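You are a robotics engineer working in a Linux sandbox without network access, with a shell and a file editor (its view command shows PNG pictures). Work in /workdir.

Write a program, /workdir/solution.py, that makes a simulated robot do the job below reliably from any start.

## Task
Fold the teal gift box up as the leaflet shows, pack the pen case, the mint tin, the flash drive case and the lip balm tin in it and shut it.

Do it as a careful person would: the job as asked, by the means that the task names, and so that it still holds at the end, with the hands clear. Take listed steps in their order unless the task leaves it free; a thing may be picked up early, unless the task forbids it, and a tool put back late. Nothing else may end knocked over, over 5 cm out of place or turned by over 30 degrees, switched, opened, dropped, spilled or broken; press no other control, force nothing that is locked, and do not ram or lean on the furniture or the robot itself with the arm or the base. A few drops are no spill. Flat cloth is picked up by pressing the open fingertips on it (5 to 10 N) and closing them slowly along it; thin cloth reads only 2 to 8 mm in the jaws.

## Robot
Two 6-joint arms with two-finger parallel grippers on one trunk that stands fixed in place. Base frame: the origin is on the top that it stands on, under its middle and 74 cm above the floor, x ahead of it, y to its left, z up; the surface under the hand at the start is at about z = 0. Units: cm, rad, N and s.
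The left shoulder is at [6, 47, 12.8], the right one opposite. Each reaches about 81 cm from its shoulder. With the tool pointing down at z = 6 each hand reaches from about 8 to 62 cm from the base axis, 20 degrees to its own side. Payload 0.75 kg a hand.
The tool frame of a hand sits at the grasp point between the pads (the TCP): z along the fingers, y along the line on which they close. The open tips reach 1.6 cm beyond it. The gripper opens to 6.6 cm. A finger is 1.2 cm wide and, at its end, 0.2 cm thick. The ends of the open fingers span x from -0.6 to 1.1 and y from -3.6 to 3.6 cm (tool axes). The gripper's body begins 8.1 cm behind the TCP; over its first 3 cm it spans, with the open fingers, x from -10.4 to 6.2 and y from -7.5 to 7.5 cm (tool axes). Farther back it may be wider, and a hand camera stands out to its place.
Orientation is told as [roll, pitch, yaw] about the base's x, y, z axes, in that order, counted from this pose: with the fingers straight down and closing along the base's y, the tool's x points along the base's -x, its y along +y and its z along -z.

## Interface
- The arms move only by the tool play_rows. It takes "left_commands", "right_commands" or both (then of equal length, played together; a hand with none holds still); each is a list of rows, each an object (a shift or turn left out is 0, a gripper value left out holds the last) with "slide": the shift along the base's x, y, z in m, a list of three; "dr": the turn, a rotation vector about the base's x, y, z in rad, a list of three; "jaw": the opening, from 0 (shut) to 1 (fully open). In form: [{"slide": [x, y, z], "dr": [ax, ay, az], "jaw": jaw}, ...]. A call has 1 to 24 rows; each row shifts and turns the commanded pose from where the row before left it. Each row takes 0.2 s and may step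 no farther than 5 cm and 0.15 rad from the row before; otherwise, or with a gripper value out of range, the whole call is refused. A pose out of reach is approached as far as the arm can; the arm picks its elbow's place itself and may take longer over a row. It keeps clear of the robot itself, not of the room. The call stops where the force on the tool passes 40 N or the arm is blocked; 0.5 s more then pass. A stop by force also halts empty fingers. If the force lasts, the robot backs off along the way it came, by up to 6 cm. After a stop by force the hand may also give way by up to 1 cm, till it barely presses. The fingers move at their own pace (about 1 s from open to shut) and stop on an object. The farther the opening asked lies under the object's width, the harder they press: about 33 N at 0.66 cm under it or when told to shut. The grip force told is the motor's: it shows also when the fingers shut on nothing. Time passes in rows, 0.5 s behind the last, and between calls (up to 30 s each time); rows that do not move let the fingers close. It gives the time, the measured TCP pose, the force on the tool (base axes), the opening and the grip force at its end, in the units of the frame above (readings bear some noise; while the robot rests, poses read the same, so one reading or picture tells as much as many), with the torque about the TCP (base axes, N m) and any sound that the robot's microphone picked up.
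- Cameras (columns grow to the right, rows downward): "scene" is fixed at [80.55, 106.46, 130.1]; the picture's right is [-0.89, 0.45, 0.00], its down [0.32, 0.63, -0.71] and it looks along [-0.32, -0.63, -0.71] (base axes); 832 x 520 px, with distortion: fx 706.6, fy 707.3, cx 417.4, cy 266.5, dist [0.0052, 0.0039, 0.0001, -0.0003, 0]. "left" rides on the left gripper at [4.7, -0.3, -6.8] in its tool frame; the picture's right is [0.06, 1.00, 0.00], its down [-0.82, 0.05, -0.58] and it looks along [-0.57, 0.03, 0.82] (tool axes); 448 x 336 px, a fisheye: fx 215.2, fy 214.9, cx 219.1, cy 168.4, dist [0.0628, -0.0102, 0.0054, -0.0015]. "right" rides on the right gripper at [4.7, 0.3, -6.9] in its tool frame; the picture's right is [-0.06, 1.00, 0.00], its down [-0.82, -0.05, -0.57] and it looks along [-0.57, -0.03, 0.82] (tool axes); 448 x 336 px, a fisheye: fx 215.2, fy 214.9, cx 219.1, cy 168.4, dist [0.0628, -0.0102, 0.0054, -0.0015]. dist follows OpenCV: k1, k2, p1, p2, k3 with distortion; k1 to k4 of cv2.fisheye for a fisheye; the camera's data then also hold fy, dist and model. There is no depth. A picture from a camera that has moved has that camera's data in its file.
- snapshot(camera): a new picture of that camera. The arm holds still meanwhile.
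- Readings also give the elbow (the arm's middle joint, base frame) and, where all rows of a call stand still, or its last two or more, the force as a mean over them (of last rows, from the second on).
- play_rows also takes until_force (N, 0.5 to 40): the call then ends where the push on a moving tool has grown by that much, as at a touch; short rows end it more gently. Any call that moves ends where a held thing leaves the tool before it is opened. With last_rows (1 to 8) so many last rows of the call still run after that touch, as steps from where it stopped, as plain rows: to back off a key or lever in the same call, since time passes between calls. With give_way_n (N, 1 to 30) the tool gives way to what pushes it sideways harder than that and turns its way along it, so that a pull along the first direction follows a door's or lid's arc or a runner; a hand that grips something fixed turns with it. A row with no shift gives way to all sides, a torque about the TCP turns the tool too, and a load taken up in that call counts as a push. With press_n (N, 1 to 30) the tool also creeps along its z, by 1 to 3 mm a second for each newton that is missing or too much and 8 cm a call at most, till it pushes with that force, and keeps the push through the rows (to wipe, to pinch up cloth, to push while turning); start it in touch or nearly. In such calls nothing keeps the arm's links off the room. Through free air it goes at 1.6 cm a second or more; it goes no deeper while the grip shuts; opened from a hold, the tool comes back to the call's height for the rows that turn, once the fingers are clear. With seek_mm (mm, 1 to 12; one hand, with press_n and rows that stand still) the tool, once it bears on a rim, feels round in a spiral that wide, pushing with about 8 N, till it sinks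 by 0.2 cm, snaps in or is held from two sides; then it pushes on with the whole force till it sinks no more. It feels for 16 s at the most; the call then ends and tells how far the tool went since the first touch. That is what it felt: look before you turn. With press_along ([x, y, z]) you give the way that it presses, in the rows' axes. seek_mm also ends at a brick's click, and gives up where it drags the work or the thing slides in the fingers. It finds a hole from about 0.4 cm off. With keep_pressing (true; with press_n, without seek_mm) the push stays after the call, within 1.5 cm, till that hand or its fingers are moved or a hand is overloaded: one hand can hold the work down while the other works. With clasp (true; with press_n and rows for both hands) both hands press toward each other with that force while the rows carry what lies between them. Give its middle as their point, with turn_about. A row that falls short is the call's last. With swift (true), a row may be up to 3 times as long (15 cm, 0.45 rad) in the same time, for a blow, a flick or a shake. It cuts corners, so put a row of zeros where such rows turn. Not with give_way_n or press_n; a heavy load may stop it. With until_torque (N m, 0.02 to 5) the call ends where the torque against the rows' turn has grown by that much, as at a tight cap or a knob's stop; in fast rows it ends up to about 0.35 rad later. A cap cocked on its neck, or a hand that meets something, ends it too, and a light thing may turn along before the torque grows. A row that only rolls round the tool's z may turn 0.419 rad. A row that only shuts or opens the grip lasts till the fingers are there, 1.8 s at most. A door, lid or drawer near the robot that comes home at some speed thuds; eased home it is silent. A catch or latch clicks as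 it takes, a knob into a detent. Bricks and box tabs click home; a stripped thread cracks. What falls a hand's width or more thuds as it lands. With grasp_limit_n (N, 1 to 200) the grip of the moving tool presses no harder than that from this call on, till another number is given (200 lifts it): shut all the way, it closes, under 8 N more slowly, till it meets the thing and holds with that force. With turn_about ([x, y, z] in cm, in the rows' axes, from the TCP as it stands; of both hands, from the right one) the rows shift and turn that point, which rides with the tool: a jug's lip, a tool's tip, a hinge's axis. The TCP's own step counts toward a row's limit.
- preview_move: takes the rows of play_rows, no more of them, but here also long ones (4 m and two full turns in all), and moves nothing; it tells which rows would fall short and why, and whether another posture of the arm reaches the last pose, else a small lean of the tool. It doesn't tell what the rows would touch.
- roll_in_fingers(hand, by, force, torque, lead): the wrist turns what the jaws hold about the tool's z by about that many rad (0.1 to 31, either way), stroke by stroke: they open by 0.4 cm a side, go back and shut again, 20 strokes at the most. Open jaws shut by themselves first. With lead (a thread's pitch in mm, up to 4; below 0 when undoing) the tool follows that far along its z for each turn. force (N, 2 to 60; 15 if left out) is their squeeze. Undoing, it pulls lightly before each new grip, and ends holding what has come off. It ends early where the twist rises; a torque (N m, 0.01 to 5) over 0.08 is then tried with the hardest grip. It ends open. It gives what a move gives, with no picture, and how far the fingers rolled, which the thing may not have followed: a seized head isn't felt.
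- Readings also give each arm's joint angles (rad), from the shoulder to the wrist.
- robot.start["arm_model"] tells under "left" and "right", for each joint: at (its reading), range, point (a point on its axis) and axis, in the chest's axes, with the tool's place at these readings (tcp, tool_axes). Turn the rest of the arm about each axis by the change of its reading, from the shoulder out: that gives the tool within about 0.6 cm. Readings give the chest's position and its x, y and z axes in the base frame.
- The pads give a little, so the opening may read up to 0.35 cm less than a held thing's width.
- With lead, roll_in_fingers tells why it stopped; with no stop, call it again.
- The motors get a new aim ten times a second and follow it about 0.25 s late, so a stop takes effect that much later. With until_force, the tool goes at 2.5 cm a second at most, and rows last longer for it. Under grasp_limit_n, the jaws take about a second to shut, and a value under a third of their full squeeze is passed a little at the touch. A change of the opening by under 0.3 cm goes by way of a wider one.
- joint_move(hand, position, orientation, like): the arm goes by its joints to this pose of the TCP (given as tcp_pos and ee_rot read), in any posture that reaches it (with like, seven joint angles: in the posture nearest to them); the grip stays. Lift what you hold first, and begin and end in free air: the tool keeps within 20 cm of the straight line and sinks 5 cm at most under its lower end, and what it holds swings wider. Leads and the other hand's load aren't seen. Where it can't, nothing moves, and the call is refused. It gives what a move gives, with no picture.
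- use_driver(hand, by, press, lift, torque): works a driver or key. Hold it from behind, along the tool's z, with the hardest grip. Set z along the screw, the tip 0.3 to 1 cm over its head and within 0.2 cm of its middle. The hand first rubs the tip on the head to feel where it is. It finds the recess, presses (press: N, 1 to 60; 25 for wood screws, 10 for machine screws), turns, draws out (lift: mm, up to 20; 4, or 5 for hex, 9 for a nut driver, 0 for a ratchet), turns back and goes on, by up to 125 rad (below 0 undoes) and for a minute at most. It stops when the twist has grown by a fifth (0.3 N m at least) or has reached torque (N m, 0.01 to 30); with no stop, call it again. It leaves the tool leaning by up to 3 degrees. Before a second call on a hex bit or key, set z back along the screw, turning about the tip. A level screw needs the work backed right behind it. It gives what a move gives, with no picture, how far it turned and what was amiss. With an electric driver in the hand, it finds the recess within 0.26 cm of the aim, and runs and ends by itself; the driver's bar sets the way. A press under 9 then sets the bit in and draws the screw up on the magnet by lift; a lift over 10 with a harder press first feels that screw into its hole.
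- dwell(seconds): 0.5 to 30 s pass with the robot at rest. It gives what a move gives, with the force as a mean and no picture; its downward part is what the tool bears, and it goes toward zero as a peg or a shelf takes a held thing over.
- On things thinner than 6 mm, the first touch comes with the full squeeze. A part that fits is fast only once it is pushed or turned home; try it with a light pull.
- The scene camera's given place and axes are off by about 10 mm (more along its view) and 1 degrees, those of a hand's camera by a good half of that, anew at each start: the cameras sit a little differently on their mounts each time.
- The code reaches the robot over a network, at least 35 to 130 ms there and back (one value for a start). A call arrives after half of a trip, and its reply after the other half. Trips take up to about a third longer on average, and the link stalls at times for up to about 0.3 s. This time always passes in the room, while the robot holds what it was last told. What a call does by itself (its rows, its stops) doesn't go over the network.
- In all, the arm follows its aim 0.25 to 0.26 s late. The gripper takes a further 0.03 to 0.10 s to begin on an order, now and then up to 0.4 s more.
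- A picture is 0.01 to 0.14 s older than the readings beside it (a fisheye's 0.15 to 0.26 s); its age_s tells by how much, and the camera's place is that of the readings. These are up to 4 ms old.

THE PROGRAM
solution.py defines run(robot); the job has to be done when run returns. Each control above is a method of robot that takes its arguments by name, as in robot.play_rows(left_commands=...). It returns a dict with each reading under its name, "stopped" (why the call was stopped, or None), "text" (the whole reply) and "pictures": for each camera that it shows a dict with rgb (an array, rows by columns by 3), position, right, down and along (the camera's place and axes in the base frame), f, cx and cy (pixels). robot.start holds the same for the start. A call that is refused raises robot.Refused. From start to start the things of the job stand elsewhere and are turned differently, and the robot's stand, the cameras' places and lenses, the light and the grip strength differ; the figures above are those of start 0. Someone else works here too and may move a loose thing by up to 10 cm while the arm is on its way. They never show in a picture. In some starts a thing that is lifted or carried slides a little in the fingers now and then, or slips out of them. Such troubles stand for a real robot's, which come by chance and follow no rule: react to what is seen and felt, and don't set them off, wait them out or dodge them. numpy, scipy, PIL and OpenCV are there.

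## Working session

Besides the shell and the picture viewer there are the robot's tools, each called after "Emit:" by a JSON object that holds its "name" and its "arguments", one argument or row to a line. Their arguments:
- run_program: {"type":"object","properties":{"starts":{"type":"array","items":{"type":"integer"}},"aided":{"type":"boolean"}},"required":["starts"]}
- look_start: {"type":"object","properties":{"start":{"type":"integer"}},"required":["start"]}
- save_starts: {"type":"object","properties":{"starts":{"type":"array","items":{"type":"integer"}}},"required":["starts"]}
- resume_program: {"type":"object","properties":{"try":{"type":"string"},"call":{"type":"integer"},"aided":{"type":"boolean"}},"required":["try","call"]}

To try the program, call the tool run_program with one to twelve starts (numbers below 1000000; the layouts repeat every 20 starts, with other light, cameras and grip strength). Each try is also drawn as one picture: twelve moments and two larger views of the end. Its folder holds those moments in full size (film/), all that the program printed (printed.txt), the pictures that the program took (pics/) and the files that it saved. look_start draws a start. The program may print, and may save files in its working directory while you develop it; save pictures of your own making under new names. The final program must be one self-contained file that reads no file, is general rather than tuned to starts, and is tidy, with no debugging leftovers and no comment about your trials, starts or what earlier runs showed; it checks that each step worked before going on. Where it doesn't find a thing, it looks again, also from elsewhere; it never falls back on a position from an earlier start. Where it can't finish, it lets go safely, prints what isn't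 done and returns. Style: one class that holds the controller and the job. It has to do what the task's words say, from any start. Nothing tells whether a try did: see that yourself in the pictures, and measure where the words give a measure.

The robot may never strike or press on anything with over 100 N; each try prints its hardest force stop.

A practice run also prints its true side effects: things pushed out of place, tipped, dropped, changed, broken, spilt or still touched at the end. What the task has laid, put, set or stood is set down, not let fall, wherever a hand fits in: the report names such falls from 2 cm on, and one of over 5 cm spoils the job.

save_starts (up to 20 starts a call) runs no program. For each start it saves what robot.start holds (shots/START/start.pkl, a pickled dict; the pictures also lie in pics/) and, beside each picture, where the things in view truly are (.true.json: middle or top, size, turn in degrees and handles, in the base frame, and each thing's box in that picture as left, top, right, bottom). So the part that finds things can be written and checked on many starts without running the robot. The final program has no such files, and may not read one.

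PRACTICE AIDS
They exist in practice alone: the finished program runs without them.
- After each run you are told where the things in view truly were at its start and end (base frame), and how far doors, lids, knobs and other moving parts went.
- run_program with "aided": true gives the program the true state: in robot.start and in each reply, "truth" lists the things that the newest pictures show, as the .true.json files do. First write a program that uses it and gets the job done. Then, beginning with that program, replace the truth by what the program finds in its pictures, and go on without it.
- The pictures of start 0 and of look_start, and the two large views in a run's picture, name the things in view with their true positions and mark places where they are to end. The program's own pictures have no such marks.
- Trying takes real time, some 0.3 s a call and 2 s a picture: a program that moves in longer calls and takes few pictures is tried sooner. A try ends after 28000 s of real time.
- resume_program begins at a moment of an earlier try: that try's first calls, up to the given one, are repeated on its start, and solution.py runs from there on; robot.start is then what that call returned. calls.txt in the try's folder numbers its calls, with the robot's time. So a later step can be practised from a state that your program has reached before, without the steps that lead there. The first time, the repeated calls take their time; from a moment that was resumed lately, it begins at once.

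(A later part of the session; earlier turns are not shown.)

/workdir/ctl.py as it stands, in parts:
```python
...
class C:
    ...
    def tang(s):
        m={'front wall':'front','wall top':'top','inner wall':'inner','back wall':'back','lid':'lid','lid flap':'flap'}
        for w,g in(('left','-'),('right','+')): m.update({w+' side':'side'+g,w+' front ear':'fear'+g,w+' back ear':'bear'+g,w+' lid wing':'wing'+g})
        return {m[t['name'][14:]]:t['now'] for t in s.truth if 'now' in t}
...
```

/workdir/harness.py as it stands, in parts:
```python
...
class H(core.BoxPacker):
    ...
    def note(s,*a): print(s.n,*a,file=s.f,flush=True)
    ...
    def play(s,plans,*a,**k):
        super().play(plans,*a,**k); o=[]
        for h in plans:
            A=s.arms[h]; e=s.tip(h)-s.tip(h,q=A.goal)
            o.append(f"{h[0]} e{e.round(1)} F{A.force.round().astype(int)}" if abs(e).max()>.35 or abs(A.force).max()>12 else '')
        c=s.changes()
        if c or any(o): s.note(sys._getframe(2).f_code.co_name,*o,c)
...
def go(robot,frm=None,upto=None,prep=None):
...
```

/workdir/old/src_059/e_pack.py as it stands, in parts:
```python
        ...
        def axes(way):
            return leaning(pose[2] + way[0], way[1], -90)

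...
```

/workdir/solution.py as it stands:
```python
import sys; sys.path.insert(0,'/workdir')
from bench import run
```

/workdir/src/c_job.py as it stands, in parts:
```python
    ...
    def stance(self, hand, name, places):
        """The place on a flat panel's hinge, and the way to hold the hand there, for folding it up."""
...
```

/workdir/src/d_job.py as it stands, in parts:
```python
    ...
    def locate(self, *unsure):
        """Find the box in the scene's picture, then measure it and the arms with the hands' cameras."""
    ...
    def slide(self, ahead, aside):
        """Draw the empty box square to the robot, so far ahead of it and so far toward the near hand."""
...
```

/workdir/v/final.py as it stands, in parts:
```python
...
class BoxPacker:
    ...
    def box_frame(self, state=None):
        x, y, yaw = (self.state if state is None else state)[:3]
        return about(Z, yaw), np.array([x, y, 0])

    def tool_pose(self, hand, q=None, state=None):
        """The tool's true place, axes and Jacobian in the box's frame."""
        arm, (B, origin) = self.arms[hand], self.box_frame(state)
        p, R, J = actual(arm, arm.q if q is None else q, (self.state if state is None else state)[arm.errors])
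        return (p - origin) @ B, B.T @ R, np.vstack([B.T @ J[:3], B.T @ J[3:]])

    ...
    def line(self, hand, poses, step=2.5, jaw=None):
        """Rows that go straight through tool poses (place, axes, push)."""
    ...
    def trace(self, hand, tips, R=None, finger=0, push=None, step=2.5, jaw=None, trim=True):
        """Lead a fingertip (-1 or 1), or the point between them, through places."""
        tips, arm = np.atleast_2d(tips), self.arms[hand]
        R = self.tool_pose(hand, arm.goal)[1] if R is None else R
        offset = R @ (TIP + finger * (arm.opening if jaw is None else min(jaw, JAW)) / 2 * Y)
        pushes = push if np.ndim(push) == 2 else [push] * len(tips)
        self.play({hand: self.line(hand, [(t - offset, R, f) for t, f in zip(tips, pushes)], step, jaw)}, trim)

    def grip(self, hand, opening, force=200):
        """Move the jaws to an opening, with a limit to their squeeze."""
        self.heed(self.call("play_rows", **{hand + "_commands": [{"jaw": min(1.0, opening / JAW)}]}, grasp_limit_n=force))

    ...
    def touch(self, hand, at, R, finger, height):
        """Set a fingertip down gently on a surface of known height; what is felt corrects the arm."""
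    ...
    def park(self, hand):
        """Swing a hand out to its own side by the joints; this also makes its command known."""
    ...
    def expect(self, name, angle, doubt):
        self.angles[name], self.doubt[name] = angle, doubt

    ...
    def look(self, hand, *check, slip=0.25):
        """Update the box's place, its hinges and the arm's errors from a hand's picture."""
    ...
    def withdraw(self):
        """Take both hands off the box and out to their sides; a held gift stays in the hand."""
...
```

Emit:
{"name": "run_program", "arguments": {
  "starts": [16,8,4],
  "aided": true
}}

```text
start 16: the program ran to its end; ended at 350 s after 193 calls; force stops 0; side effects: none; picture: runs/074_start16/film.png
truly, at the start (base frame, cm): teal gift box middle [25.0, -17.0, 0.2], turned 90.0 degrees; pen case middle [22.0, 34.1, 1.4], turned -19.0 degrees; teal gift box inside top [24.8, -17.0, 0.3], turned 90.0 degrees; mint tin middle [15.5, 28.3, 1.3], turned -19.0 degrees; flash drive case middle [23.7, 25.6, 1.4], turned -19.0 degrees; lip balm tin middle [17.2, 19.7, 1.4], turned -19.0 degrees; teal gift box right side middle [25.0, -5.0, 0.2], turned to 0.0 degrees (shut 90.0, open 0.0); teal gift box right front ear middle [34.7, -5.0, 0.2], turned to -0.0 degrees (shut 90.0, open 0.0); teal gift box right back ear middle [15.5, -5.0, 0.2], turned to 0.0 degrees (shut 90.0, open 0.0); teal gift box front wall middle [34.5, -17.0, 0.2], turned to -0.0 degrees (shut 90.0, open 0.0); teal gift box wall top middle [37.2, -17.0, 0.2], turned to -0.0 degrees (shut 90.0, open 0.0); teal gift box inner wall middle [39.8, -17.0, 0.2], turned to 0.0 degrees (shut 90.0, open 0.0); teal gift box back wall middle [15.4, -17.0, 0.2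], turned to -0.0 degrees (shut 90.0, open 0.0); teal gift box right lid wing middle [6.2, -6.0, 0.2], turned to 0.0 degrees (shut 90.0, open 0.0); gift tray middle [19.5, 26.5, 0.6], turned -19.0 degrees; teal gift box lid middle [6.4, -17.0, 0.2], turned to 0.0 degrees (shut 90.0, open 0.0)
truly, at the end (base frame, cm): teal gift box middle [30.0, -16.7, 0.2], turned 91.0 degrees; pen case middle [22.0, 34.1, 1.4], turned -19.0 degrees; teal gift box inside top [29.9, -16.7, 0.3], turned 91.0 degrees; mint tin middle [15.5, 28.3, 1.3], turned -19.0 degrees; flash drive case middle [23.7, 25.6, 1.4], turned -19.0 degrees; lip balm tin middle [17.2, 19.7, 1.4], turned -19.0 degrees; teal gift box lid flap middle [3.2, -17.2, 1.0], turned to 27.1 degrees (shut 90.0, open 0.0); teal gift box lid middle [11.5, -17.1, 0.2], turned to 0.0 degrees (shut 90.0, open 0.0); teal gift box right lid wing middle [11.0, -6.1, 0.4], turned to 8.3 degrees (shut 90.0, open 0.0); teal gift box left lid wing middle [11.4, -27.9, 1.0], turned to 27.1 degrees (shut 90.0, open 0.0); teal gift box back wall middle [20.5, -16.9, 0.2], turned to -0.0 degrees (shut 90.0, open 0.0); gift box leaflet middle [-19.2, -15.3, 13.3], turned 93.0 degrees; teal gift box right back ear middle [20.4, -5.2, 1.3], turned to 0.0 degrees (shut 90.0, open 0.0); teal gift box left back ear middle [20.8, -28.6, 1.2], turned to 0.0 degrees (shut 90.0, open 0.0); teal gift box right side middle [29.8, -5.0, 1.3], turned to 29.2 degrees (shut 90.0, open 0.0); teal gift box left side middle [30.3, -28.5, 1.2], turned to 27.4 degrees (shut 90.0, open 0.0)
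truly, parts that move: teal gift box right side turns from 90 (shut) to 0 (open) degrees: 0 at the start, 0 to 55.7 on the way, 29.2 at the end; teal gift box right front ear turns from 90 (shut) to 0 (open) degrees: -0 at the start, -0 to 0.1 on the way, 0.1 at the end; teal gift box right back ear turns from 90 (shut) to 0 (open) degrees: 0 at the start, 0 to 0.1 on the way, 0 at the end; teal gift box front wall turns from 90 (shut) to 0 (open) degrees: -0 at the start, -0.3 to 0.4 on the way, 0.1 at the end; teal gift box wall top turns from 90 (shut) to 0 (open) degrees: -0 at the start, -0.4 to 7.4 on the way, -0.4 at the end; teal gift box inner wall turns from 90 (shut) to 0 (open) degrees: 0 at the start, 0 to 44.2 on the way, 21.7 at the end; teal gift box back wall turns from 90 (shut) to 0 (open) degrees: -0 at the start, -0.2 to 0.1 on the way, -0 at the end; teal gift box right lid wing turns from 90 (shut) to 0 (open) degrees: 0 at the start, 0 to 8.3 on the way, 8.3 at the end

start 8: the program ran to its end; ended at 435 s after 240 calls; force stops 0; side effects: none; picture: runs/074_start8/film.png
truly, at the start (base frame, cm): teal gift box middle [20.0, -12.0, 0.2], turned 90.0 degrees; pen case middle [22.8, 31.9, 1.4], turned 10.0 degrees; teal gift box inside top [19.8, -12.0, 0.3], turned 90.0 degrees; mint tin middle [19.9, 23.8, 1.3], turned 10.0 degrees; flash drive case middle [28.4, 25.3, 1.4], turned 10.0 degrees; lip balm tin middle [25.5, 16.9, 1.4], turned 10.0 degrees; teal gift box left front ear middle [29.7, -24.0, 0.2], turned to -0.0 degrees (shut 90.0, open 0.0); gift tray middle [24.3, 24.0, 0.6], turned 10.0 degrees; teal gift box left side middle [20.0, -24.0, 0.2], turned to 0.0 degrees (shut 90.0, open 0.0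); teal gift box inner wall middle [34.8, -12.0, 0.2], turned to 0.0 degrees (shut 90.0, open 0.0); teal gift box wall top middle [32.2, -12.0, 0.2], turned to -0.0 degrees (shut 90.0, open 0.0); teal gift box front wall middle [29.5, -12.0, 0.2], turned to -0.0 degrees (shut 90.0, open 0.0); teal gift box left back ear middle [10.5, -24.0, 0.2], turned to 0.0 degrees (shut 90.0, open 0.0); teal gift box right front ear middle [29.7, 0.0, 0.2], turned to -0.0 degrees (shut 90.0, open 0.0)
truly, at the end (base frame, cm): teal gift box middle [30.3, -16.8, 0.2], turned 92.0 degrees; pen case middle [22.8, 31.9, 1.4], turned 10.0 degrees; teal gift box inside top [30.1, -16.8, 0.3], turned 92.0 degrees; mint tin middle [19.9, 23.8, 1.3], turned 10.0 degrees; flash drive case middle [28.4, 25.3, 1.4], turned 10.0 degrees; lip balm tin middle [25.5, 16.9, 1.4], turned 10.0 degrees; teal gift box lid flap middle [3.5, -17.8, 1.1], turned to 27.9 degrees (shut 90.0, open 0.0); teal gift box lid middle [11.8, -17.5, 0.2], turned to 0.0 degrees (shut 90.0, open 0.0); teal gift box right lid wing middle [11.1, -6.9, 1.2], turned to 35.8 degrees (shut 90.0, open 0.0); teal gift box left lid wing middle [11.9, -28.3, 1.0], turned to 27.7 degrees (shut 90.0, open 0.0); teal gift box back wall middle [20.8, -17.2, 0.2], turned to -0.0 degrees (shut 90.0, open 0.0); teal gift box right back ear middle [20.4, -5.5, 1.4], turned to 0.1 degrees (shut 90.0, open 0.0); teal gift box left back ear middle [21.3, -28.8, 1.3], turned to 0.0 degrees (shut 90.0, open 0.0); gift box leaflet middle [-25.8, -8.6, 13.3], turned 92.0 degrees; teal gift box right side middle [29.9, -5.2, 1.5], turned to 33.2 degrees (shut 90.0, open 0.0); teal gift box left side middle [30.8, -28.5, 1.3], turned to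 29.4 degrees (shut 90.0, open 0.0)
truly, parts that move: teal gift box left front ear turns from 90 (shut) to 0 (open) degrees: -0 at the start, -0 to -0 on the way, -0 at the end; teal gift box left side turns from 90 (shut) to 0 (open) degrees: 0 at the start, 0 to 56.1 on the way, 29.4 at the end; teal gift box inner wall turns from 90 (shut) to 0 (open) degrees: 0 at the start, 0 to 43.3 on the way, 20.9 at the end; teal gift box wall top turns from 90 (shut) to 0 (open) degrees: -0 at the start, -0.1 to 7.9 on the way, -0.1 at the end; teal gift box front wall turns from 90 (shut) to 0 (open) degrees: -0 at the start, -0.3 to 0.1 on the way, 0.1 at the end; teal gift box left back ear turns from 90 (shut) to 0 (open) degrees: 0 at the start, 0 to 0 on the way, 0 at the end; teal gift box right front ear turns from 90 (shut) to 0 (open) degrees: -0 at the start, -0 to 0.1 on the way, 0 at the end; teal gift box left lid wing turns from 90 (shut) to 0 (open) degrees: 0 at the start, 0 to 52.7 on the way, 27.7 at the end

start 4: the program ran to its end; ended at 458 s after 259 calls; force stops 0; side effects: none; picture: runs/074_start4/film.png
truly, at the start (base frame, cm): teal gift box middle [20.0, -17.0, 0.2], turned 90.0 degrees; pen case middle [25.7, 21.4, 1.4], turned -115.0 degrees; teal gift box inside top [19.8, -17.0, 0.3], turned 90.0 degrees; mint tin middle [20.7, 28.5, 1.3], turned -115.0 degrees; flash drive case middle [17.1, 20.7, 1.4], turned -115.0 degrees; lip balm tin middle [11.9, 27.8, 1.4], turned -115.0 degrees; teal gift box right front ear middle [29.7, -5.0, 0.2], turned to -0.0 degrees (shut 90.0, open 0.0); teal gift box inner wall middle [34.8, -17.0, 0.2], turned to 0.0 degrees (shut 90.0, open 0.0); teal gift box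 wall top middle [32.2, -17.0, 0.2], turned to -0.0 degrees (shut 90.0, open 0.0); teal gift box front wall middle [29.5, -17.0, 0.2], turned to -0.0 degrees (shut 90.0, open 0.0); teal gift box right side middle [20.0, -5.0, 0.2], turned to 0.0 degrees (shut 90.0, open 0.0); teal gift box left front ear middle [29.7, -29.0, 0.2], turned to -0.0 degrees (shut 90.0, open 0.0); teal gift box right back ear middle [10.5, -5.0, 0.2], turned to 0.0 degrees (shut 90.0, open 0.0); teal gift box back wall middle [10.4, -17.0, 0.2], turned to -0.0 degrees (shut 90.0, open 0.0); gift tray middle [18.4, 24.8, 0.6], turned -115.0 degrees; teal gift box left side middle [20.0, -29.0, 0.2], turned to 0.0 degrees (shut 90.0, open 0.0)
truly, at the end (base frame, cm): teal gift box middle [30.5, -17.6, 0.2], turned 96.0 degrees; pen case middle [25.7, 21.4, 1.4], turned -115.0 degrees; teal gift box inside top [30.3, -17.7, 0.3], turned 96.0 degrees; mint tin middle [20.7, 28.5, 1.3], turned -115.0 degrees; flash drive case middle [17.1, 20.7, 1.4], turned -115.0 degrees; lip balm tin middle [11.9, 27.8, 1.4], turned -115.0 degrees; teal gift box lid flap middle [3.7, -20.4, 0.9], turned to 23.5 degrees (shut 90.0, open 0.0); teal gift box lid middle [12.1, -19.5, 0.2], turned to -0.0 degrees (shut 90.0, open 0.0); teal gift box right lid wing middle [10.7, -9.0, 1.2], turned to 38.0 degrees (shut 90.0, open 0.0); teal gift box left lid wing middle [12.9, -30.5, 0.2], turned to 0.4 degrees (shut 90.0, open 0.0); teal gift box back wall middle [21.0, -18.6, 0.2], turned to 0.0 degrees (shut 90.0, open 0.0); teal gift box right back ear middle [19.9, -6.9, 1.1], turned to 0.1 degrees (shut 90.0, open 0.0); teal gift box left back ear middle [22.3, -30.2, 1.4], turned to 0.0 degrees (shut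 90.0, open 0.0); gift box leaflet middle [-26.8, -9.3, 13.3], turned 91.0 degrees; teal gift box right side middle [29.3, -5.9, 1.1], turned to 23.0 degrees (shut 90.0, open 0.0); teal gift box left side middle [31.7, -29.2, 1.4], turned to 31.9 degrees (shut 90.0, open 0.0)
truly, parts that move: teal gift box right front ear turns from 90 (shut) to 0 (open) degrees: -0 at the start, -0 to -0 on the way, 0 at the end; teal gift box inner wall turns from 90 (shut) to 0 (open) degrees: 0 at the start, 0 to 42.4 on the way, 20.3 at the end; teal gift box wall top turns from 90 (shut) to 0 (open) degrees: -0 at the start, -0.5 to 8.7 on the way, -0.4 at the end; teal gift box front wall turns from 90 (shut) to 0 (open) degrees: -0 at the start, -0.2 to 0.1 on the way, -0 at the end; teal gift box right side turns from 90 (shut) to 0 (open) degrees: 0 at the start, 0 to 46.1 on the way, 23 at the end; teal gift box left front ear turns from 90 (shut) to 0 (open) degrees: -0 at the start, -0 to -0 on the way, -0 at the end; teal gift box right back ear turns from 90 (shut) to 0 (open) degrees: 0 at the start, 0 to 0.2 on the way, 0.1 at the end; teal gift box back wall turns from 90 (shut) to 0 (open) degrees: -0 at the start, -0.1 to 0.1 on the way, 0 at the end
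```

```bash
cd /workdir && ./LV 3
```

```text
## 074_start16
   26 0.22 | 5.34 5.31 4.86 | Fz 9.29.23. | s-=52 s-=28 | 25.0, -16.4, 90.0
   44 0.27 | 5.29 5.05 2.19 | Fz -1.19.1. | s+=12 | 24.8, -17.1, 90.0
   58 0.05 | 5.18 5.06 4.32 | Fz 1.20.8. | s+=55 s+=30 | 24.5, -18.6, 90.0
   78 0.06 | 4.74 4.61 4.38 | Fz -1.15.22. | inner=41 inner=44 inner=22 | 24.1, -18.6, 89.0
   112 -0.01 | 4.23 4.17 0.45 | Fz 1.29.0. |  | 28.9, -16.8, 90.0
   126 -0.02 | 4.27 4.23 3.86 | Fz 1.27.22. | w-=51 w-=27 | 28.9, -16.5, 89.0
   151 -0.08 | 4.19 4.04 1.85 | Fz -1.19.3. | w+=8 | 29.4, -16.8, 91.0
   160 TROUBLE the right hand's camera does not show the box as expected
   184 0.01 | 4.46 4.38 3.96 | Fz -1.22.22. | flap=52 flap=27 | 29.9, -16.8, 91.0
## 074_start4
   26 0.22 | 5.26 5.23 1.89 | Fz 0.21.2. | s-=6 | 19.8, -16.7, 89.0
   40 0.05 | 5.28 5.24 4.77 | Fz 6.22.22. | s-=60 s-=32 | 19.8, -16.1, 89.0
   58 0.33 | 5.27 4.89 4.36 | Fz -1.15.9. | s+=46 s+=23 | 19.7, -17.1, 90.0
   76 0.08 | 4.67 4.57 4.38 | Fz -1.20.20. | inner=39 inner=42 inner=20 | 19.5, -16.9, 89.0
   124 -0.03 | 4.25 4.2 0.0 | Fz 2.28.1. |  | 29.6, -16.1, 90.0
   138 0.02 | 4.22 4.13 0.01 | Fz 1.26.1. |  | 29.6, -16.2, 90.0
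   152 -0.04 | 4.31 4.21 0.4 | Fz 2.23.2. |  | 29.6, -16.3, 90.0
   178 0.06 | 4.27 4.09 3.58 | Fz -2.16.8. | w+=46 w+=19 | 29.8, -16.9, 92.0
   196 -0.06 | 4.14 4.03 3.26 | Fz -1.18.14. | w+=68 w+=38 | 30.0, -17.2, 93.0
   222 -0.09 | 4.44 4.29 0.0 | Fz -3.22.1. |  | 30.0, -17.5, 94.0
   236 -0.01 | 4.49 4.42 0.11 | Fz 8.23.1. |  | 29.8, -17.7, 95.0
   250 0.05 | 4.36 3.88 3.63 | Fz -2.14.21. | flap=46 flap=24 | 30.5, -17.6, 96.0
## 074_start8
   25 0.35 | 5.32 5.31 1.34 | Fz 6.24.1. | s-=2 | 19.9, -12.1, 89.0
   38 0.12 | 5.37 5.32 4.84 | Fz 3.20.20. | s-=56 s-=30 | 19.9, -11.6, 89.0
   56 0.32 | 5.31 5.03 2.07 | Fz -0.21.2. | s+=16 | 19.9, -12.6, 89.0
   70 0.07 | 5.13 4.86 4.14 | Fz 1.20.9. | s+=63 s+=34 | 19.9, -13.7, 89.0
   89 0.1 | 4.64 4.6 4.43 | Fz -1.24.22. | inner=39 inner=43 inner=21 | 19.6, -13.6, 88.0
   137 0.03 | 4.3 4.25 0.02 | Fz 3.24.1. |  | 28.7, -15.8, 89.0
   151 0.0 | 4.28 4.25 3.95 | Fz 8.24.24. | w-=52 w-=28 | 28.8, -15.4, 88.0
   176 0.18 | 4.28 4.21 3.59 | Fz -1.21.10. | w+=46 w+=17 | 29.3, -16.1, 90.0
   192 0.03 | 4.2 4.02 3.41 | Fz -2.25.10. | w+=65 w+=36 | 29.7, -16.9, 92.0
   217 0.02 | 4.54 4.54 0.07 | Fz 8.24.1. | flap=2 | 29.7, -17.0, 92.0
   231 0.06 | 4.49 4.44 3.9 | Fz 6.24.21. | flap=53 flap=28 | 30.3, -16.8, 92.0
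```

```bash
cd /workdir && cat > bench2.py <<'EOF'
import harness
from harness import core
from core import *
def trial(d,name,st,span,inset,tag,bias=.3,rows=((1,2.5,4.5,7.5,10.5,13),),S=7.5,P=23,lat=0,keep=.1):
    hand=d.near; arm=d.arms[hand]
    d.fly(hand,st.hinge()+span/2*st.out+2.5*Z,st.axes(4),6,4); d.expect(name,d.tang.get(name,0),2); d.look(hand,slip=2)
    gap=min(JAW,span+inset+.7); first,snug=np.degrees(CARD/gap)+bias,span+inset/2; at=st.hinge()+(CARD+st.corner)*Z-inset*st.out; o=[]
    def log(t): o.append('%s %.2f/%.0f/%.0f,%.0f z%.2f,%.2f'%(t,arm.opening,d.reading[hand+'_finger_force'],arm.force@d.box_frame()[0]@st.out,arm.force[2],d.tip(hand,-st.outer)[2]-st.corner,d.tip(hand,st.outer)[2]-st.corner))
    def pose(tilt,opening,shift=0,push=None): return at+shift-st.axes(tilt)@(TIP-st.outer*opening/2*Y),st.axes(tilt),push
    d.trace(hand,at+1.5*Z,st.axes(first),-st.outer,jaw=gap); d.touch(hand,at[:2],st.axes(first),-st.outer,at[2]+max(0,bias-.3)*.1)
    d.play({hand:d.line(hand,[pose(first+.4,snug,0,-2*Z)],.2,snug)},grasp_limit_n=16)
    for f in(12,20):
        if arm.force[2]<18: d.play({hand:[(arm.goal,-f*Z,None)]})
    d.grip(hand,0,S); log('G')
    at[:2]=d.tip(hand,-st.outer)[:2]
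    for r in rows: d.play({hand:d.line(hand,[pose(first-t,arm.opening-keep,0,-P*Z-lat*st.out) for t in r],jaw=0)})
    log('R'); d.note('X',name,tag,*o,'OK' if d.tang[name]>8 else 'fail',round(d.tang[name]))
    d.play({hand:d.line(hand,[(d.tool_pose(hand)[0]+3*Z,d.tool_pose(hand)[1],None)],jaw=6)},grasp_limit_n=200)
def exp(d):
    d.locate(); d.park(d.far)
    for k in range(2):
      for name,place,span in(('wing-',(-19.7,-9.25),3.65),('flap',(-25.2,-2),3.8)):
        d.slide(30.5,15.5); st=d.stance(d.near,name,[place])
        for tag,kw in(('base',{}),('bias',dict(bias=1.4)),('slow',dict(rows=((.3,.6,1,1.5,2,2.5,3,4,5,7,10,13),))),('calls',dict(rows=((1.5,),(3,),(5,8,11,13)))),('S10',dict(S=10)),('lat',dict(lat=5)),('P15',dict(P=15))):
            try: trial(d,name,st,span,1.2,tag,**kw)
            except Trouble as t: d.note('X TROUBLE',t); d.withdraw()
    raise SystemExit
def run(robot):
    try: harness.go(robot,prep=exp)
    except SystemExit: pass
EOF
printf "import sys; sys.path.insert(0,'/workdir')\nfrom bench2 import run\n" > solution.py; python3 -c "import solution"
```

```text
(no output)
```

Emit:
{"name": "run_program", "arguments": {
  "starts": [4,8],
  "aided": true
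}}

```text
start 4: the program ran to its end; ended at 742 s after 539 calls; force stops 0; side effects: none; picture: runs/075_start4/film.png
truly, at the start (base frame, cm): teal gift box middle [20.0, -17.0, 0.2], turned 90.0 degrees; pen case middle [25.7, 21.4, 1.4], turned -115.0 degrees; teal gift box inside top [19.8, -17.0, 0.3], turned 90.0 degrees; mint tin middle [20.7, 28.5, 1.3], turned -115.0 degrees; flash drive case middle [17.1, 20.7, 1.4], turned -115.0 degrees; lip balm tin middle [11.9, 27.8, 1.4], turned -115.0 degrees; teal gift box right front ear middle [29.7, -5.0, 0.2], turned to -0.0 degrees (shut 90.0, open 0.0); teal gift box inner wall middle [34.8, -17.0, 0.2], turned to 0.0 degrees (shut 90.0, open 0.0); teal gift box wall top middle [32.2, -17.0, 0.2], turned to -0.0 degrees (shut 90.0, open 0.0); teal gift box front wall middle [29.5, -17.0, 0.2], turned to -0.0 degrees (shut 90.0, open 0.0); teal gift box right side middle [20.0, -5.0, 0.2], turned to 0.0 degrees (shut 90.0, open 0.0); teal gift box left front ear middle [29.7, -29.0, 0.2], turned to -0.0 degrees (shut 90.0, open 0.0); teal gift box right back ear middle [10.5, -5.0, 0.2], turned to 0.0 degrees (shut 90.0, open 0.0); teal gift box back wall middle [10.4, -17.0, 0.2], turned to -0.0 degrees (shut 90.0, open 0.0); gift tray middle [18.4, 24.8, 0.6], turned -115.0 degrees; teal gift box left side middle [20.0, -29.0, 0.2], turned to 0.0 degrees (shut 90.0, open 0.0)
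truly, at the end (base frame, cm): teal gift box middle [38.5, -17.1, 0.2], turned 94.0 degrees; pen case middle [25.7, 21.4, 1.4], turned -115.0 degrees; teal gift box inside top [38.4, -17.1, 0.3], turned 94.0 degrees; mint tin middle [20.7, 28.5, 1.3], turned -115.0 degrees; flash drive case middle [17.1, 20.7, 1.4], turned -115.0 degrees; lip balm tin middle [11.9, 27.8, 1.4], turned -115.0 degrees; teal gift box lid flap middle [11.5, -19.1, 0.2], turned to 0.3 degrees (shut 90.0, open 0.0); teal gift box lid middle [20.0, -18.5, 0.2], turned to 0.1 degrees (shut 90.0, open 0.0); teal gift box left lid wing middle [20.6, -29.5, 0.2], turned to 0.3 degrees (shut 90.0, open 0.0); teal gift box right lid wing middle [18.9, -7.6, 0.2], turned to 0.3 degrees (shut 90.0, open 0.0); teal gift box back wall middle [29.0, -17.8, 0.2], turned to -0.1 degrees (shut 90.0, open 0.0); teal gift box left back ear middle [30.0, -29.8, 0.2], turned to 0.0 degrees (shut 90.0, open 0.0); teal gift box right back ear middle [28.2, -5.9, 0.2], turned to 0.0 degrees (shut 90.0, open 0.0); teal gift box left side middle [39.4, -29.1, 0.2], turned to 0.2 degrees (shut 90.0, open 0.0); teal gift box right side middle [37.6, -5.1, 0.2], turned to 0.2 degrees (shut 90.0, open 0.0); gift tray middle [18.4, 24.8, 0.6], turned -115.0 degrees
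truly, parts that move: teal gift box right front ear turns from 90 (shut) to 0 (open) degrees: -0 at the start, -0 to 0.1 on the way, 0.1 at the end; teal gift box inner wall turns from 90 (shut) to 0 (open) degrees: 0 at the start, 0 to 0 on the way, -0 at the end; teal gift box wall top turns from 90 (shut) to 0 (open) degrees: -0 at the start, -0 to -0 on the way, -0 at the end; teal gift box front wall turns from 90 (shut) to 0 (open) degrees: -0 at the start, -0.1 to -0 on the way, -0 at the end; teal gift box right side turns from 90 (shut) to 0 (open) degrees: 0 at the start, 0 to 0.3 on the way, 0.2 at the end; teal gift box left front ear turns from 90 (shut) to 0 (open) degrees: -0 at the start, -0 to 0.1 on the way, 0.1 at the end; teal gift box right back ear turns from 90 (shut) to 0 (open) degrees: 0 at the start, 0 to 0.1 on the way, 0 at the end; teal gift box back wall turns from 90 (shut) to 0 (open) degrees: -0 at the start, -0.3 to -0 on the way, -0.1 at the end

start 8: the program ran to its end; ended at 712 s after 500 calls; force stops 0; side effects: none; picture: runs/075_start8/film.png
truly, at the start (base frame, cm): teal gift box middle [20.0, -12.0, 0.2], turned 90.0 degrees; pen case middle [22.8, 31.9, 1.4], turned 10.0 degrees; teal gift box inside top [19.8, -12.0, 0.3], turned 90.0 degrees; mint tin middle [19.9, 23.8, 1.3], turned 10.0 degrees; flash drive case middle [28.4, 25.3, 1.4], turned 10.0 degrees; lip balm tin middle [25.5, 16.9, 1.4], turned 10.0 degrees; teal gift box left front ear middle [29.7, -24.0, 0.2], turned to -0.0 degrees (shut 90.0, open 0.0); gift tray middle [24.3, 24.0, 0.6], turned 10.0 degrees; teal gift box left side middle [20.0, -24.0, 0.2], turned to 0.0 degrees (shut 90.0, open 0.0); teal gift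 box inner wall middle [34.8, -12.0, 0.2], turned to 0.0 degrees (shut 90.0, open 0.0); teal gift box wall top middle [32.2, -12.0, 0.2], turned to -0.0 degrees (shut 90.0, open 0.0); teal gift box front wall middle [29.5, -12.0, 0.2], turned to -0.0 degrees (shut 90.0, open 0.0); teal gift box left back ear middle [10.5, -24.0, 0.2], turned to 0.0 degrees (shut 90.0, open 0.0); teal gift box right front ear middle [29.7, 0.0, 0.2], turned to -0.0 degrees (shut 90.0, open 0.0)
truly, at the end (base frame, cm): teal gift box middle [37.6, -16.8, 0.2], turned 97.0 degrees; pen case middle [22.8, 31.9, 1.4], turned 10.0 degrees; teal gift box inside top [37.5, -16.8, 0.3], turned 97.0 degrees; mint tin middle [19.9, 23.8, 1.3], turned 10.0 degrees; flash drive case middle [28.4, 25.3, 1.4], turned 10.0 degrees; lip balm tin middle [25.5, 16.9, 1.4], turned 10.0 degrees; teal gift box lid flap middle [10.8, -20.2, 0.2], turned to 1.3 degrees (shut 90.0, open 0.0); teal gift box lid middle [19.2, -19.1, 0.2], turned to 0.1 degrees (shut 90.0, open 0.0); teal gift box left lid wing middle [20.3, -30.0, 0.2], turned to 0.9 degrees (shut 90.0, open 0.0); teal gift box right lid wing middle [17.6, -8.3, 0.2], turned to 0.3 degrees (shut 90.0, open 0.0); teal gift box back wall middle [28.2, -18.0, 0.2], turned to -0.1 degrees (shut 90.0, open 0.0); teal gift box left back ear middle [29.7, -29.9, 0.2], turned to 0.2 degrees (shut 90.0, open 0.0); teal gift box right back ear middle [26.7, -6.1, 0.2], turned to 0.1 degrees (shut 90.0, open 0.0); teal gift box left side middle [39.1, -28.7, 0.2], turned to 0.2 degrees (shut 90.0, open 0.0); teal gift box right side middle [36.1, -4.8, 0.2], turned to 0.2 degrees (shut 90.0, open 0.0); gift tray middle [24.3, 24.0, 0.6], turned 10.0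 degrees
truly, parts that move: teal gift box left front ear turns from 90 (shut) to 0 (open) degrees: -0 at the start, -0 to -0 on the way, 0 at the end; teal gift box left side turns from 90 (shut) to 0 (open) degrees: 0 at the start, 0 to 0.3 on the way, 0.2 at the end; teal gift box inner wall turns from 90 (shut) to 0 (open) degrees: 0 at the start, 0 to 0 on the way, -0 at the end; teal gift box wall top turns from 90 (shut) to 0 (open) degrees: -0 at the start, -0 to -0 on the way, -0 at the end; teal gift box front wall turns from 90 (shut) to 0 (open) degrees: -0 at the start, -0.1 to -0 on the way, -0 at the end; teal gift box left back ear turns from 90 (shut) to 0 (open) degrees: 0 at the start, 0 to 0.3 on the way, 0.2 at the end; teal gift box right front ear turns from 90 (shut) to 0 (open) degrees: -0 at the start, -0 to 0.1 on the way, 0 at the end; teal gift box left lid wing turns from 90 (shut) to 0 (open) degrees: 0 at the start, -0.6 to 14.5 on the way, 0.9 at the end
```

```bash
cd /workdir && for d in $(ls -d runs/* | tail -2); do grep -E "^[0-9]+ (X)" $d/log.txt | cut -d' ' -f3- | cut -c1-120; done | sort -s -k2,2
```

```text
wing- P15 G 4.18/6/0,22 z0.17,-0.08 R 3.73/0/5,11 z0.18,0.77 fail 0
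flap P15 G 4.28/6/2,24 z0.22,-0.05 R 4.22/6/4,13 z0.24,0.94 OK 14
wing- P15 G 4.16/6/-1,29 z0.19,-0.06 R 3.31/0/2,7 z0.23,0.78 fail 0
flap P15 G 4.36/6/1,25 z0.21,-0.04 R 4.29/6/3,9 z0.25,0.96 OK 15
wing- P15 G 4.21/6/-2,22 z0.19,-0.06 R 3.03/1/0,7 z0.24,0.73 fail 0
flap P15 G 4.00/7/1,26 z0.21,-0.04 R 3.96/5/2,11 z0.21,0.83 OK 13
wing- P15 G 4.18/7/-1,18 z0.23,-0.03 R 2.75/1/2,5 z0.24,0.70 fail 1
flap P15 G 4.36/7/-1,24 z0.26,-0.03 R 4.29/5/5,11 z0.26,0.96 OK 16
wing- S10 G 4.15/9/5,25 z0.19,-0.05 R 3.90/9/7,16 z0.18,0.81 OK 13
flap S10 G 4.19/9/2,19 z0.23,-0.01 R 4.11/9/5,15 z0.27,0.95 OK 14
wing- S10 G 4.02/8/2,30 z0.15,-0.08 R 3.75/10/6,14 z0.16,0.78 OK 13
flap S10 G 4.24/9/2,18 z0.19,-0.05 R 4.06/10/1,16 z0.21,0.86 OK 14
wing- S10 G 4.35/8/1,18 z0.22,-0.04 R 4.27/9/4,15 z0.21,0.89 OK 14
flap S10 G 4.12/10/5,18 z0.20,-0.03 R 4.07/8/3,16 z0.23,0.86 OK 13
wing- S10 G 4.24/9/-1,21 z0.18,-0.06 R 4.03/8/5,14 z0.19,0.83 OK 14
flap S10 G 4.45/10/1,27 z0.26,-0.01 R 4.40/8/4,17 z0.26,0.96 OK 15
wing- base G 4.05/6/1,25 z0.18,-0.06 R 3.99/6/5,15 z0.18,0.83 OK 13
flap base G 4.03/6/4,15 z0.22,-0.03 R 4.01/6/2,11 z0.23,0.88 OK 14
wing- base G 3.98/6/-3,19 z0.20,-0.03 R 3.12/0/2,10 z0.19,0.69 fail 1
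flap base G 4.38/6/5,20 z0.24,-0.02 R 4.31/6/2,11 z0.28,0.97 OK 14
wing- base G 4.26/6/-3,18 z0.20,-0.04 R 4.04/0/1,15 z0.20,0.83 fail 0
flap base G 4.37/6/3,19 z0.26,-0.00 R 4.29/5/4,13 z0.24,0.92 OK 13
wing- base G 4.24/6/-6,25 z0.21,-0.05 R 2.81/2/-1,10 z0.23,0.69 fail 0
flap base G 4.36/7/2,18 z0.25,-0.02 R 4.30/6/3,16 z0.22,0.91 OK 14
wing- bias G 3.71/6/2,31 z0.19,-0.07 R 2.78/1/0,10 z0.18,0.57 fail 0
flap bias G 3.14/6/3,20 z0.21,-0.03 R 0.01/1/-2,6 z0.21,0.21 fail 0
wing- bias G 3.95/6/17,16 z0.22,-0.08 R 3.75/5/6,15 z0.16,0.70 OK 12
flap bias G 3.31/6/4,16 z0.26,0.00 R 1.69/1/-2,11 z0.26,0.50 fail 0
wing- bias G 4.48/7/18,21 z0.22,-0.07 R 4.26/6/7,17 z0.21,0.81 OK 13
flap bias G 3.46/6/5,20 z0.19,-0.07 R 2.09/1/-1,9 z0.22,0.50 fail 0
wing- bias G 2.81/5/-1,5 z0.24,0.06 R 1.53/1/1,9 z0.22,0.48 fail 0
flap bias G 4.26/7/10,17 z0.25,-0.03 R 4.21/6/2,16 z0.25,0.83 OK 13
wing- calls G 4.10/6/-0,30 z0.20,-0.05 R 3.93/6/9,16 z0.19,0.83 OK 14
flap calls G 4.33/6/4,20 z0.21,-0.04 R 4.28/6/0,17 z0.24,0.92 OK 14
wing- calls G 4.07/6/2,29 z0.21,-0.04 R 3.29/1/1,11 z0.23,0.75 fail 0
flap calls G 4.36/6/5,18 z0.21,-0.03 R 4.29/6/1,18 z0.22,0.92 OK 14
wing- calls G 4.36/7/-3,28 z0.23,-0.04 R 4.27/5/6,18 z0.23,0.93 OK 14
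flap calls G 4.28/6/5,17 z0.19,-0.06 R 4.22/7/1,21 z0.19,0.85 OK 14
wing- calls G 4.23/6/-7,18 z0.18,-0.08 R 2.96/1/1,8 z0.18,0.67 fail 0
flap calls G 4.38/7/2,24 z0.26,-0.02 R 4.31/5/4,17 z0.27,0.95 OK 14
wing- lat G 4.12/6/3,26 z0.18,-0.07 R 4.09/6/13,19 z0.15,0.79 OK 14
flap lat G 4.39/6/2,26 z0.21,-0.05 R 4.34/5/6,18 z0.23,0.91 OK 14
wing- lat G 4.07/6/-0,28 z0.21,-0.04 R 4.02/6/11,19 z0.21,0.83 OK 14
flap lat G 4.25/6/2,16 z0.23,-0.02 R 4.19/6/4,19 z0.24,0.89 OK 14
wing- lat G 4.25/7/-3,23 z0.22,-0.04 R 4.20/5/13,17 z0.22,0.88 OK 14
flap lat G 4.23/6/3,21 z0.19,-0.06 R 4.19/4/4,18 z0.21,0.81 OK 13
wing- lat G 4.25/6/1,20 z0.20,-0.05 R 4.17/7/10,15 z0.21,0.86 OK 14
flap lat G 4.64/7/4,17 z0.24,-0.04 R 4.57/5/9,16 z0.25,0.94 OK 15
wing- slow G 4.17/6/2,30 z0.19,-0.07 R 3.57/0/1,10 z0.21,0.77 fail 0
flap slow G 4.21/6/2,20 z0.20,-0.04 R 4.16/6/4,19 z0.24,0.92 OK 14
wing- slow G 4.15/6/-3,19 z0.16,-0.07 R 3.50/1/1,11 z0.19,0.74 fail 0
flap slow G 4.33/6/7,24 z0.19,-0.05 R 4.28/6/3,21 z0.24,0.94 OK 14
wing- slow G 4.22/7/-2,27 z0.19,-0.06 R 4.16/6/6,16 z0.19,0.87 OK 14
flap slow G 4.47/7/4,22 z0.22,-0.03 R 4.41/5/2,10 z0.23,0.92 OK 14
wing- slow G 4.24/6/-6,13 z0.22,-0.03 R 4.10/6/7,17 z0.21,0.90 OK 14
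flap slow G 4.76/9/5,19 z0.24,-0.03 R 4.67/7/4,14 z0.25,0.98 OK 15
```

```bash
cd /workdir && awk '$1>=141 && $1<=162' runs/074_start16/log.txt | grep -E "look|TROUBLE|choose" | cut -c1-170; grep -E "look" runs/069_start20/log.txt | awk '$1>390 && $1<560' | cut -c1-120; for r in 14 11; do grep -E "box\[|choose|=====" runs/069_start$r/log.txt | awk '$1>360' | grep -oE "===== [a-z_]+|box\[[^]]*\]|choose.*" | tr '\n' ' ' | sed 's/, 0.2,/,/g; s/, 0\]/]/g; s/\.0\]/]/g' | fold -w 200 | tail -8; echo; done
```

```text
141 choose 0.27 ((-19.7, 9.25), 180, -12)
144 look r  80/120 d [ 0.25 -0.12 -0.06]  ['flap']
160 look r BAD 104/176 d [-0.19  0.92  0.05]  ['fe-', 's-']
160 look r BAD 102/176 d [-0.12 -0.3   0.05]  ['fe-', 's-']
160 TROUBLE the right hand's camera does not show the box as expected
397 look r  155/180 d [ 0.31 -0.39 -0.07]  ['s+']
411 look r  136/159 d [-0.15  1.81 -0.04]  ['s+']
426 look r  178/197 d [-0.27 -0.18 -0.05] w-=23~3(27) 
436 look r  205/225 d [-0.31 -0.5   0.01] w-=71~2(70) ['front']
456 look r  185/206 d [-0.08 -1.09 -0.02] w-=93~2(92) 
462 look r  128/152 d [-0.03 -0.13 -0.  ]  ['be+']
476 look r  132/156 d [-0.06  0.09 -0.03] w+=24~3(26) ['s-', 'be-']
486 look r  208/225 d [-0.29 -0.22  0.03] w+=71~2(69) 
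505 look r  161/178 d [0.   0.75 0.01] w+=96~2(96) 
512 look r  70/86 d [ 0.05  0.14 -0.08]  ['w+']
527 look r  68/75 d [-0.04 -0.18  0.01] flap=26~3(26) ['s+']
540 look l  209/225 d [-0.17  0.34 -0.04]  
546 look r  162/175 d [-0.1  -0.13 -0.15]  
557 look l  156/166 d [ 0.5  -0.21  0.05] back=40~2(-0) 
box[28.7, -14.8, 85] ===== wing_near choose 1.0 ((-19.7, -9.25), 0, 0) box[28.7, -15.1, 85] box[28.9, -15.0, 85] box[28.8, -15.3, 85] box[28.8, -15.5, 85] box[28.9, -15.1, 85] box[28.9, -14.7, 85] box
[28.9, -14.8, 86] box[29.0, -14.7, 85] box[29.2, -14.5, 85] box[29.4, -14.0, 84] box[29.7, -13.4, 82] box[30.0, -12.5, 80] box[30.2, -12.4, 79] box[30.2, -12.1, 79] box[30.3, -11.8, 79] box[30.3, -11.
5, 80] ===== wing_far choose -0.18 ((-19.7, 9.25), 180, -12) box[30.3, -11.7, 80] box[30.3, -11.9, 80] box[30.5, -11.7, 81] box[30.7, -11.3, 81] box[30.3, -12.2, 80] box[30.5, -12.1, 80] box[30.4, -12
.4, 80.0, 1] box[30.4, -12.4, 80] box[30.3, -12.6, 80] box[30.3, -12.8, 80] box[30.2, -12.9, 81] ===== flap ===== end 
3.2, -15.2, 85] box[33.0, -15.2, 84] box[32.8, -15.3, 83] box[32.7, -15.2, 84] ===== roll box[33.2, -15.3, 84] box[33.2, -15.5, 84] choose -0.07 (180, np.float64(-30.0)) box[33.1, -15.3, 84] box[32.8,
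 -15.3, 0.1, 84] box[32.6, -15.3, 83] box[32.8, -15.2, 83] box[32.7, -15.4, 0.3, 84.0, 1] choose 0.34 (90, 40, 0, np.float64(0.0)) box[32.9, -15.6, 85] box[32.8, -15.5, 84] box[32.5, -15.2, 84] box[32
.3, -15.0, 84] ===== wing_near choose 1.0 ((-19.7, -9.25), 0, 0) box[32.3, -15.2, 84] box[32.4, -15.4, 84] box[32.6, -15.0, 83] box[32.6, -15.2, 84] box[32.8, -14.8, 84] box[33.0, -14.2, 83] box[32.7,
 -14.5, 83] box[32.8, -14.1, 84] box[32.8, -14.4, 84] box[32.9, -14.2, 84] box[33.0, -14.0, 84] box[33.1, -13.6, 84] ===== wing_far choose 0.21 ((-19.7, 9.25), 180, -12) box[33.0, -13.4, 83] box[33.0,
 -13.6, 83] box[33.2, -14.0, 84] box[33.5, -13.8, 85] box[33.4, -14.0, 84] box[33.1, -14.3, 83] box[33.2, -14.6, 83] ===== flap choose -0.15 ((-25.2, -2), 180, 0) box[33.0, -14.7, 83] box[33.0, -14.7,
 84] box[33.6, -14.8, 84] box[34.2, -15.1, 83] box[34.0, -15.2, 83] box[34.0, -15.2, 82] box[34.0, -15.0, 83.0, 1] box[34.0, -14.9, 83] ===== raise_lid choose 1.0 (90, 48, -90) box[34.0, -14.9, 0.3, 8
3.0, 1] box[35.1, -14.1, 82] choose 1.0 (90, 48, -90) box[35.1, -14.1, 0.3, 82.0, 1] box[36.0, -13.5, 82] choose 1.0 (90, 48, -90) box[37.0, -12.9, 81] choose 1.0 (90, 48, -90) box[37.0, -13.0, 0.3, 8
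1.0, 1] box[38.0, -12.4, 80] ===== end 
```

```bash
cd /workdir; ls; wc -l src/*.py; cat H; cat build.py; cat solution.py
```

```text
H
L
LV
Q
__pycache__
bench.py
bench2.py
boxm.py
build.py
cam.py
crop.py
ctl.py
dev.py
ed.py
harness.py
kin.py
mont.py
off.py
old
ops.py
pics
runs
shots
solution.py
src
start0
t1.py
t10.py
t2.py
t3.py
t4.py
t5.py
t6.py
t7.py
t8.py
t9.py
v
viz.py
  468 src/a_head.py
  387 src/b_ctl.py
  243 src/c_job.py
  305 src/d_job.py
  110 src/e_pack.py
   71 src/f_steps.py
 1584 total
#!/bin/bash
# write a harness solution; args go to harness.go
printf "import sys; sys.path.insert(0,'/workdir')\nimport harness\ndef run(robot): harness.go(robot$1)\n" > /workdir/solution.py; cat /workdir/solution.py | tail -1
import glob,re,sys
src=''.join(open(f).read() for f in sorted(glob.glob('/workdir/src/*.py')))
out=''.join(l for l in src.splitlines(True) if not re.match(r'\s*self\.(note|rec|seen)\(',l))
out=re.sub(r'\n{4,}','\n\n\n',out)
compile(out,'solution','exec')
open('/workdir/'+(sys.argv[1] if len(sys.argv)>1 else 'solution.py'),'w').write(out)
print(len(out.splitlines()),'lines; longest',max(map(len,out.splitlines())))
import sys; sys.path.insert(0,'/workdir')
from bench2 import run
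```

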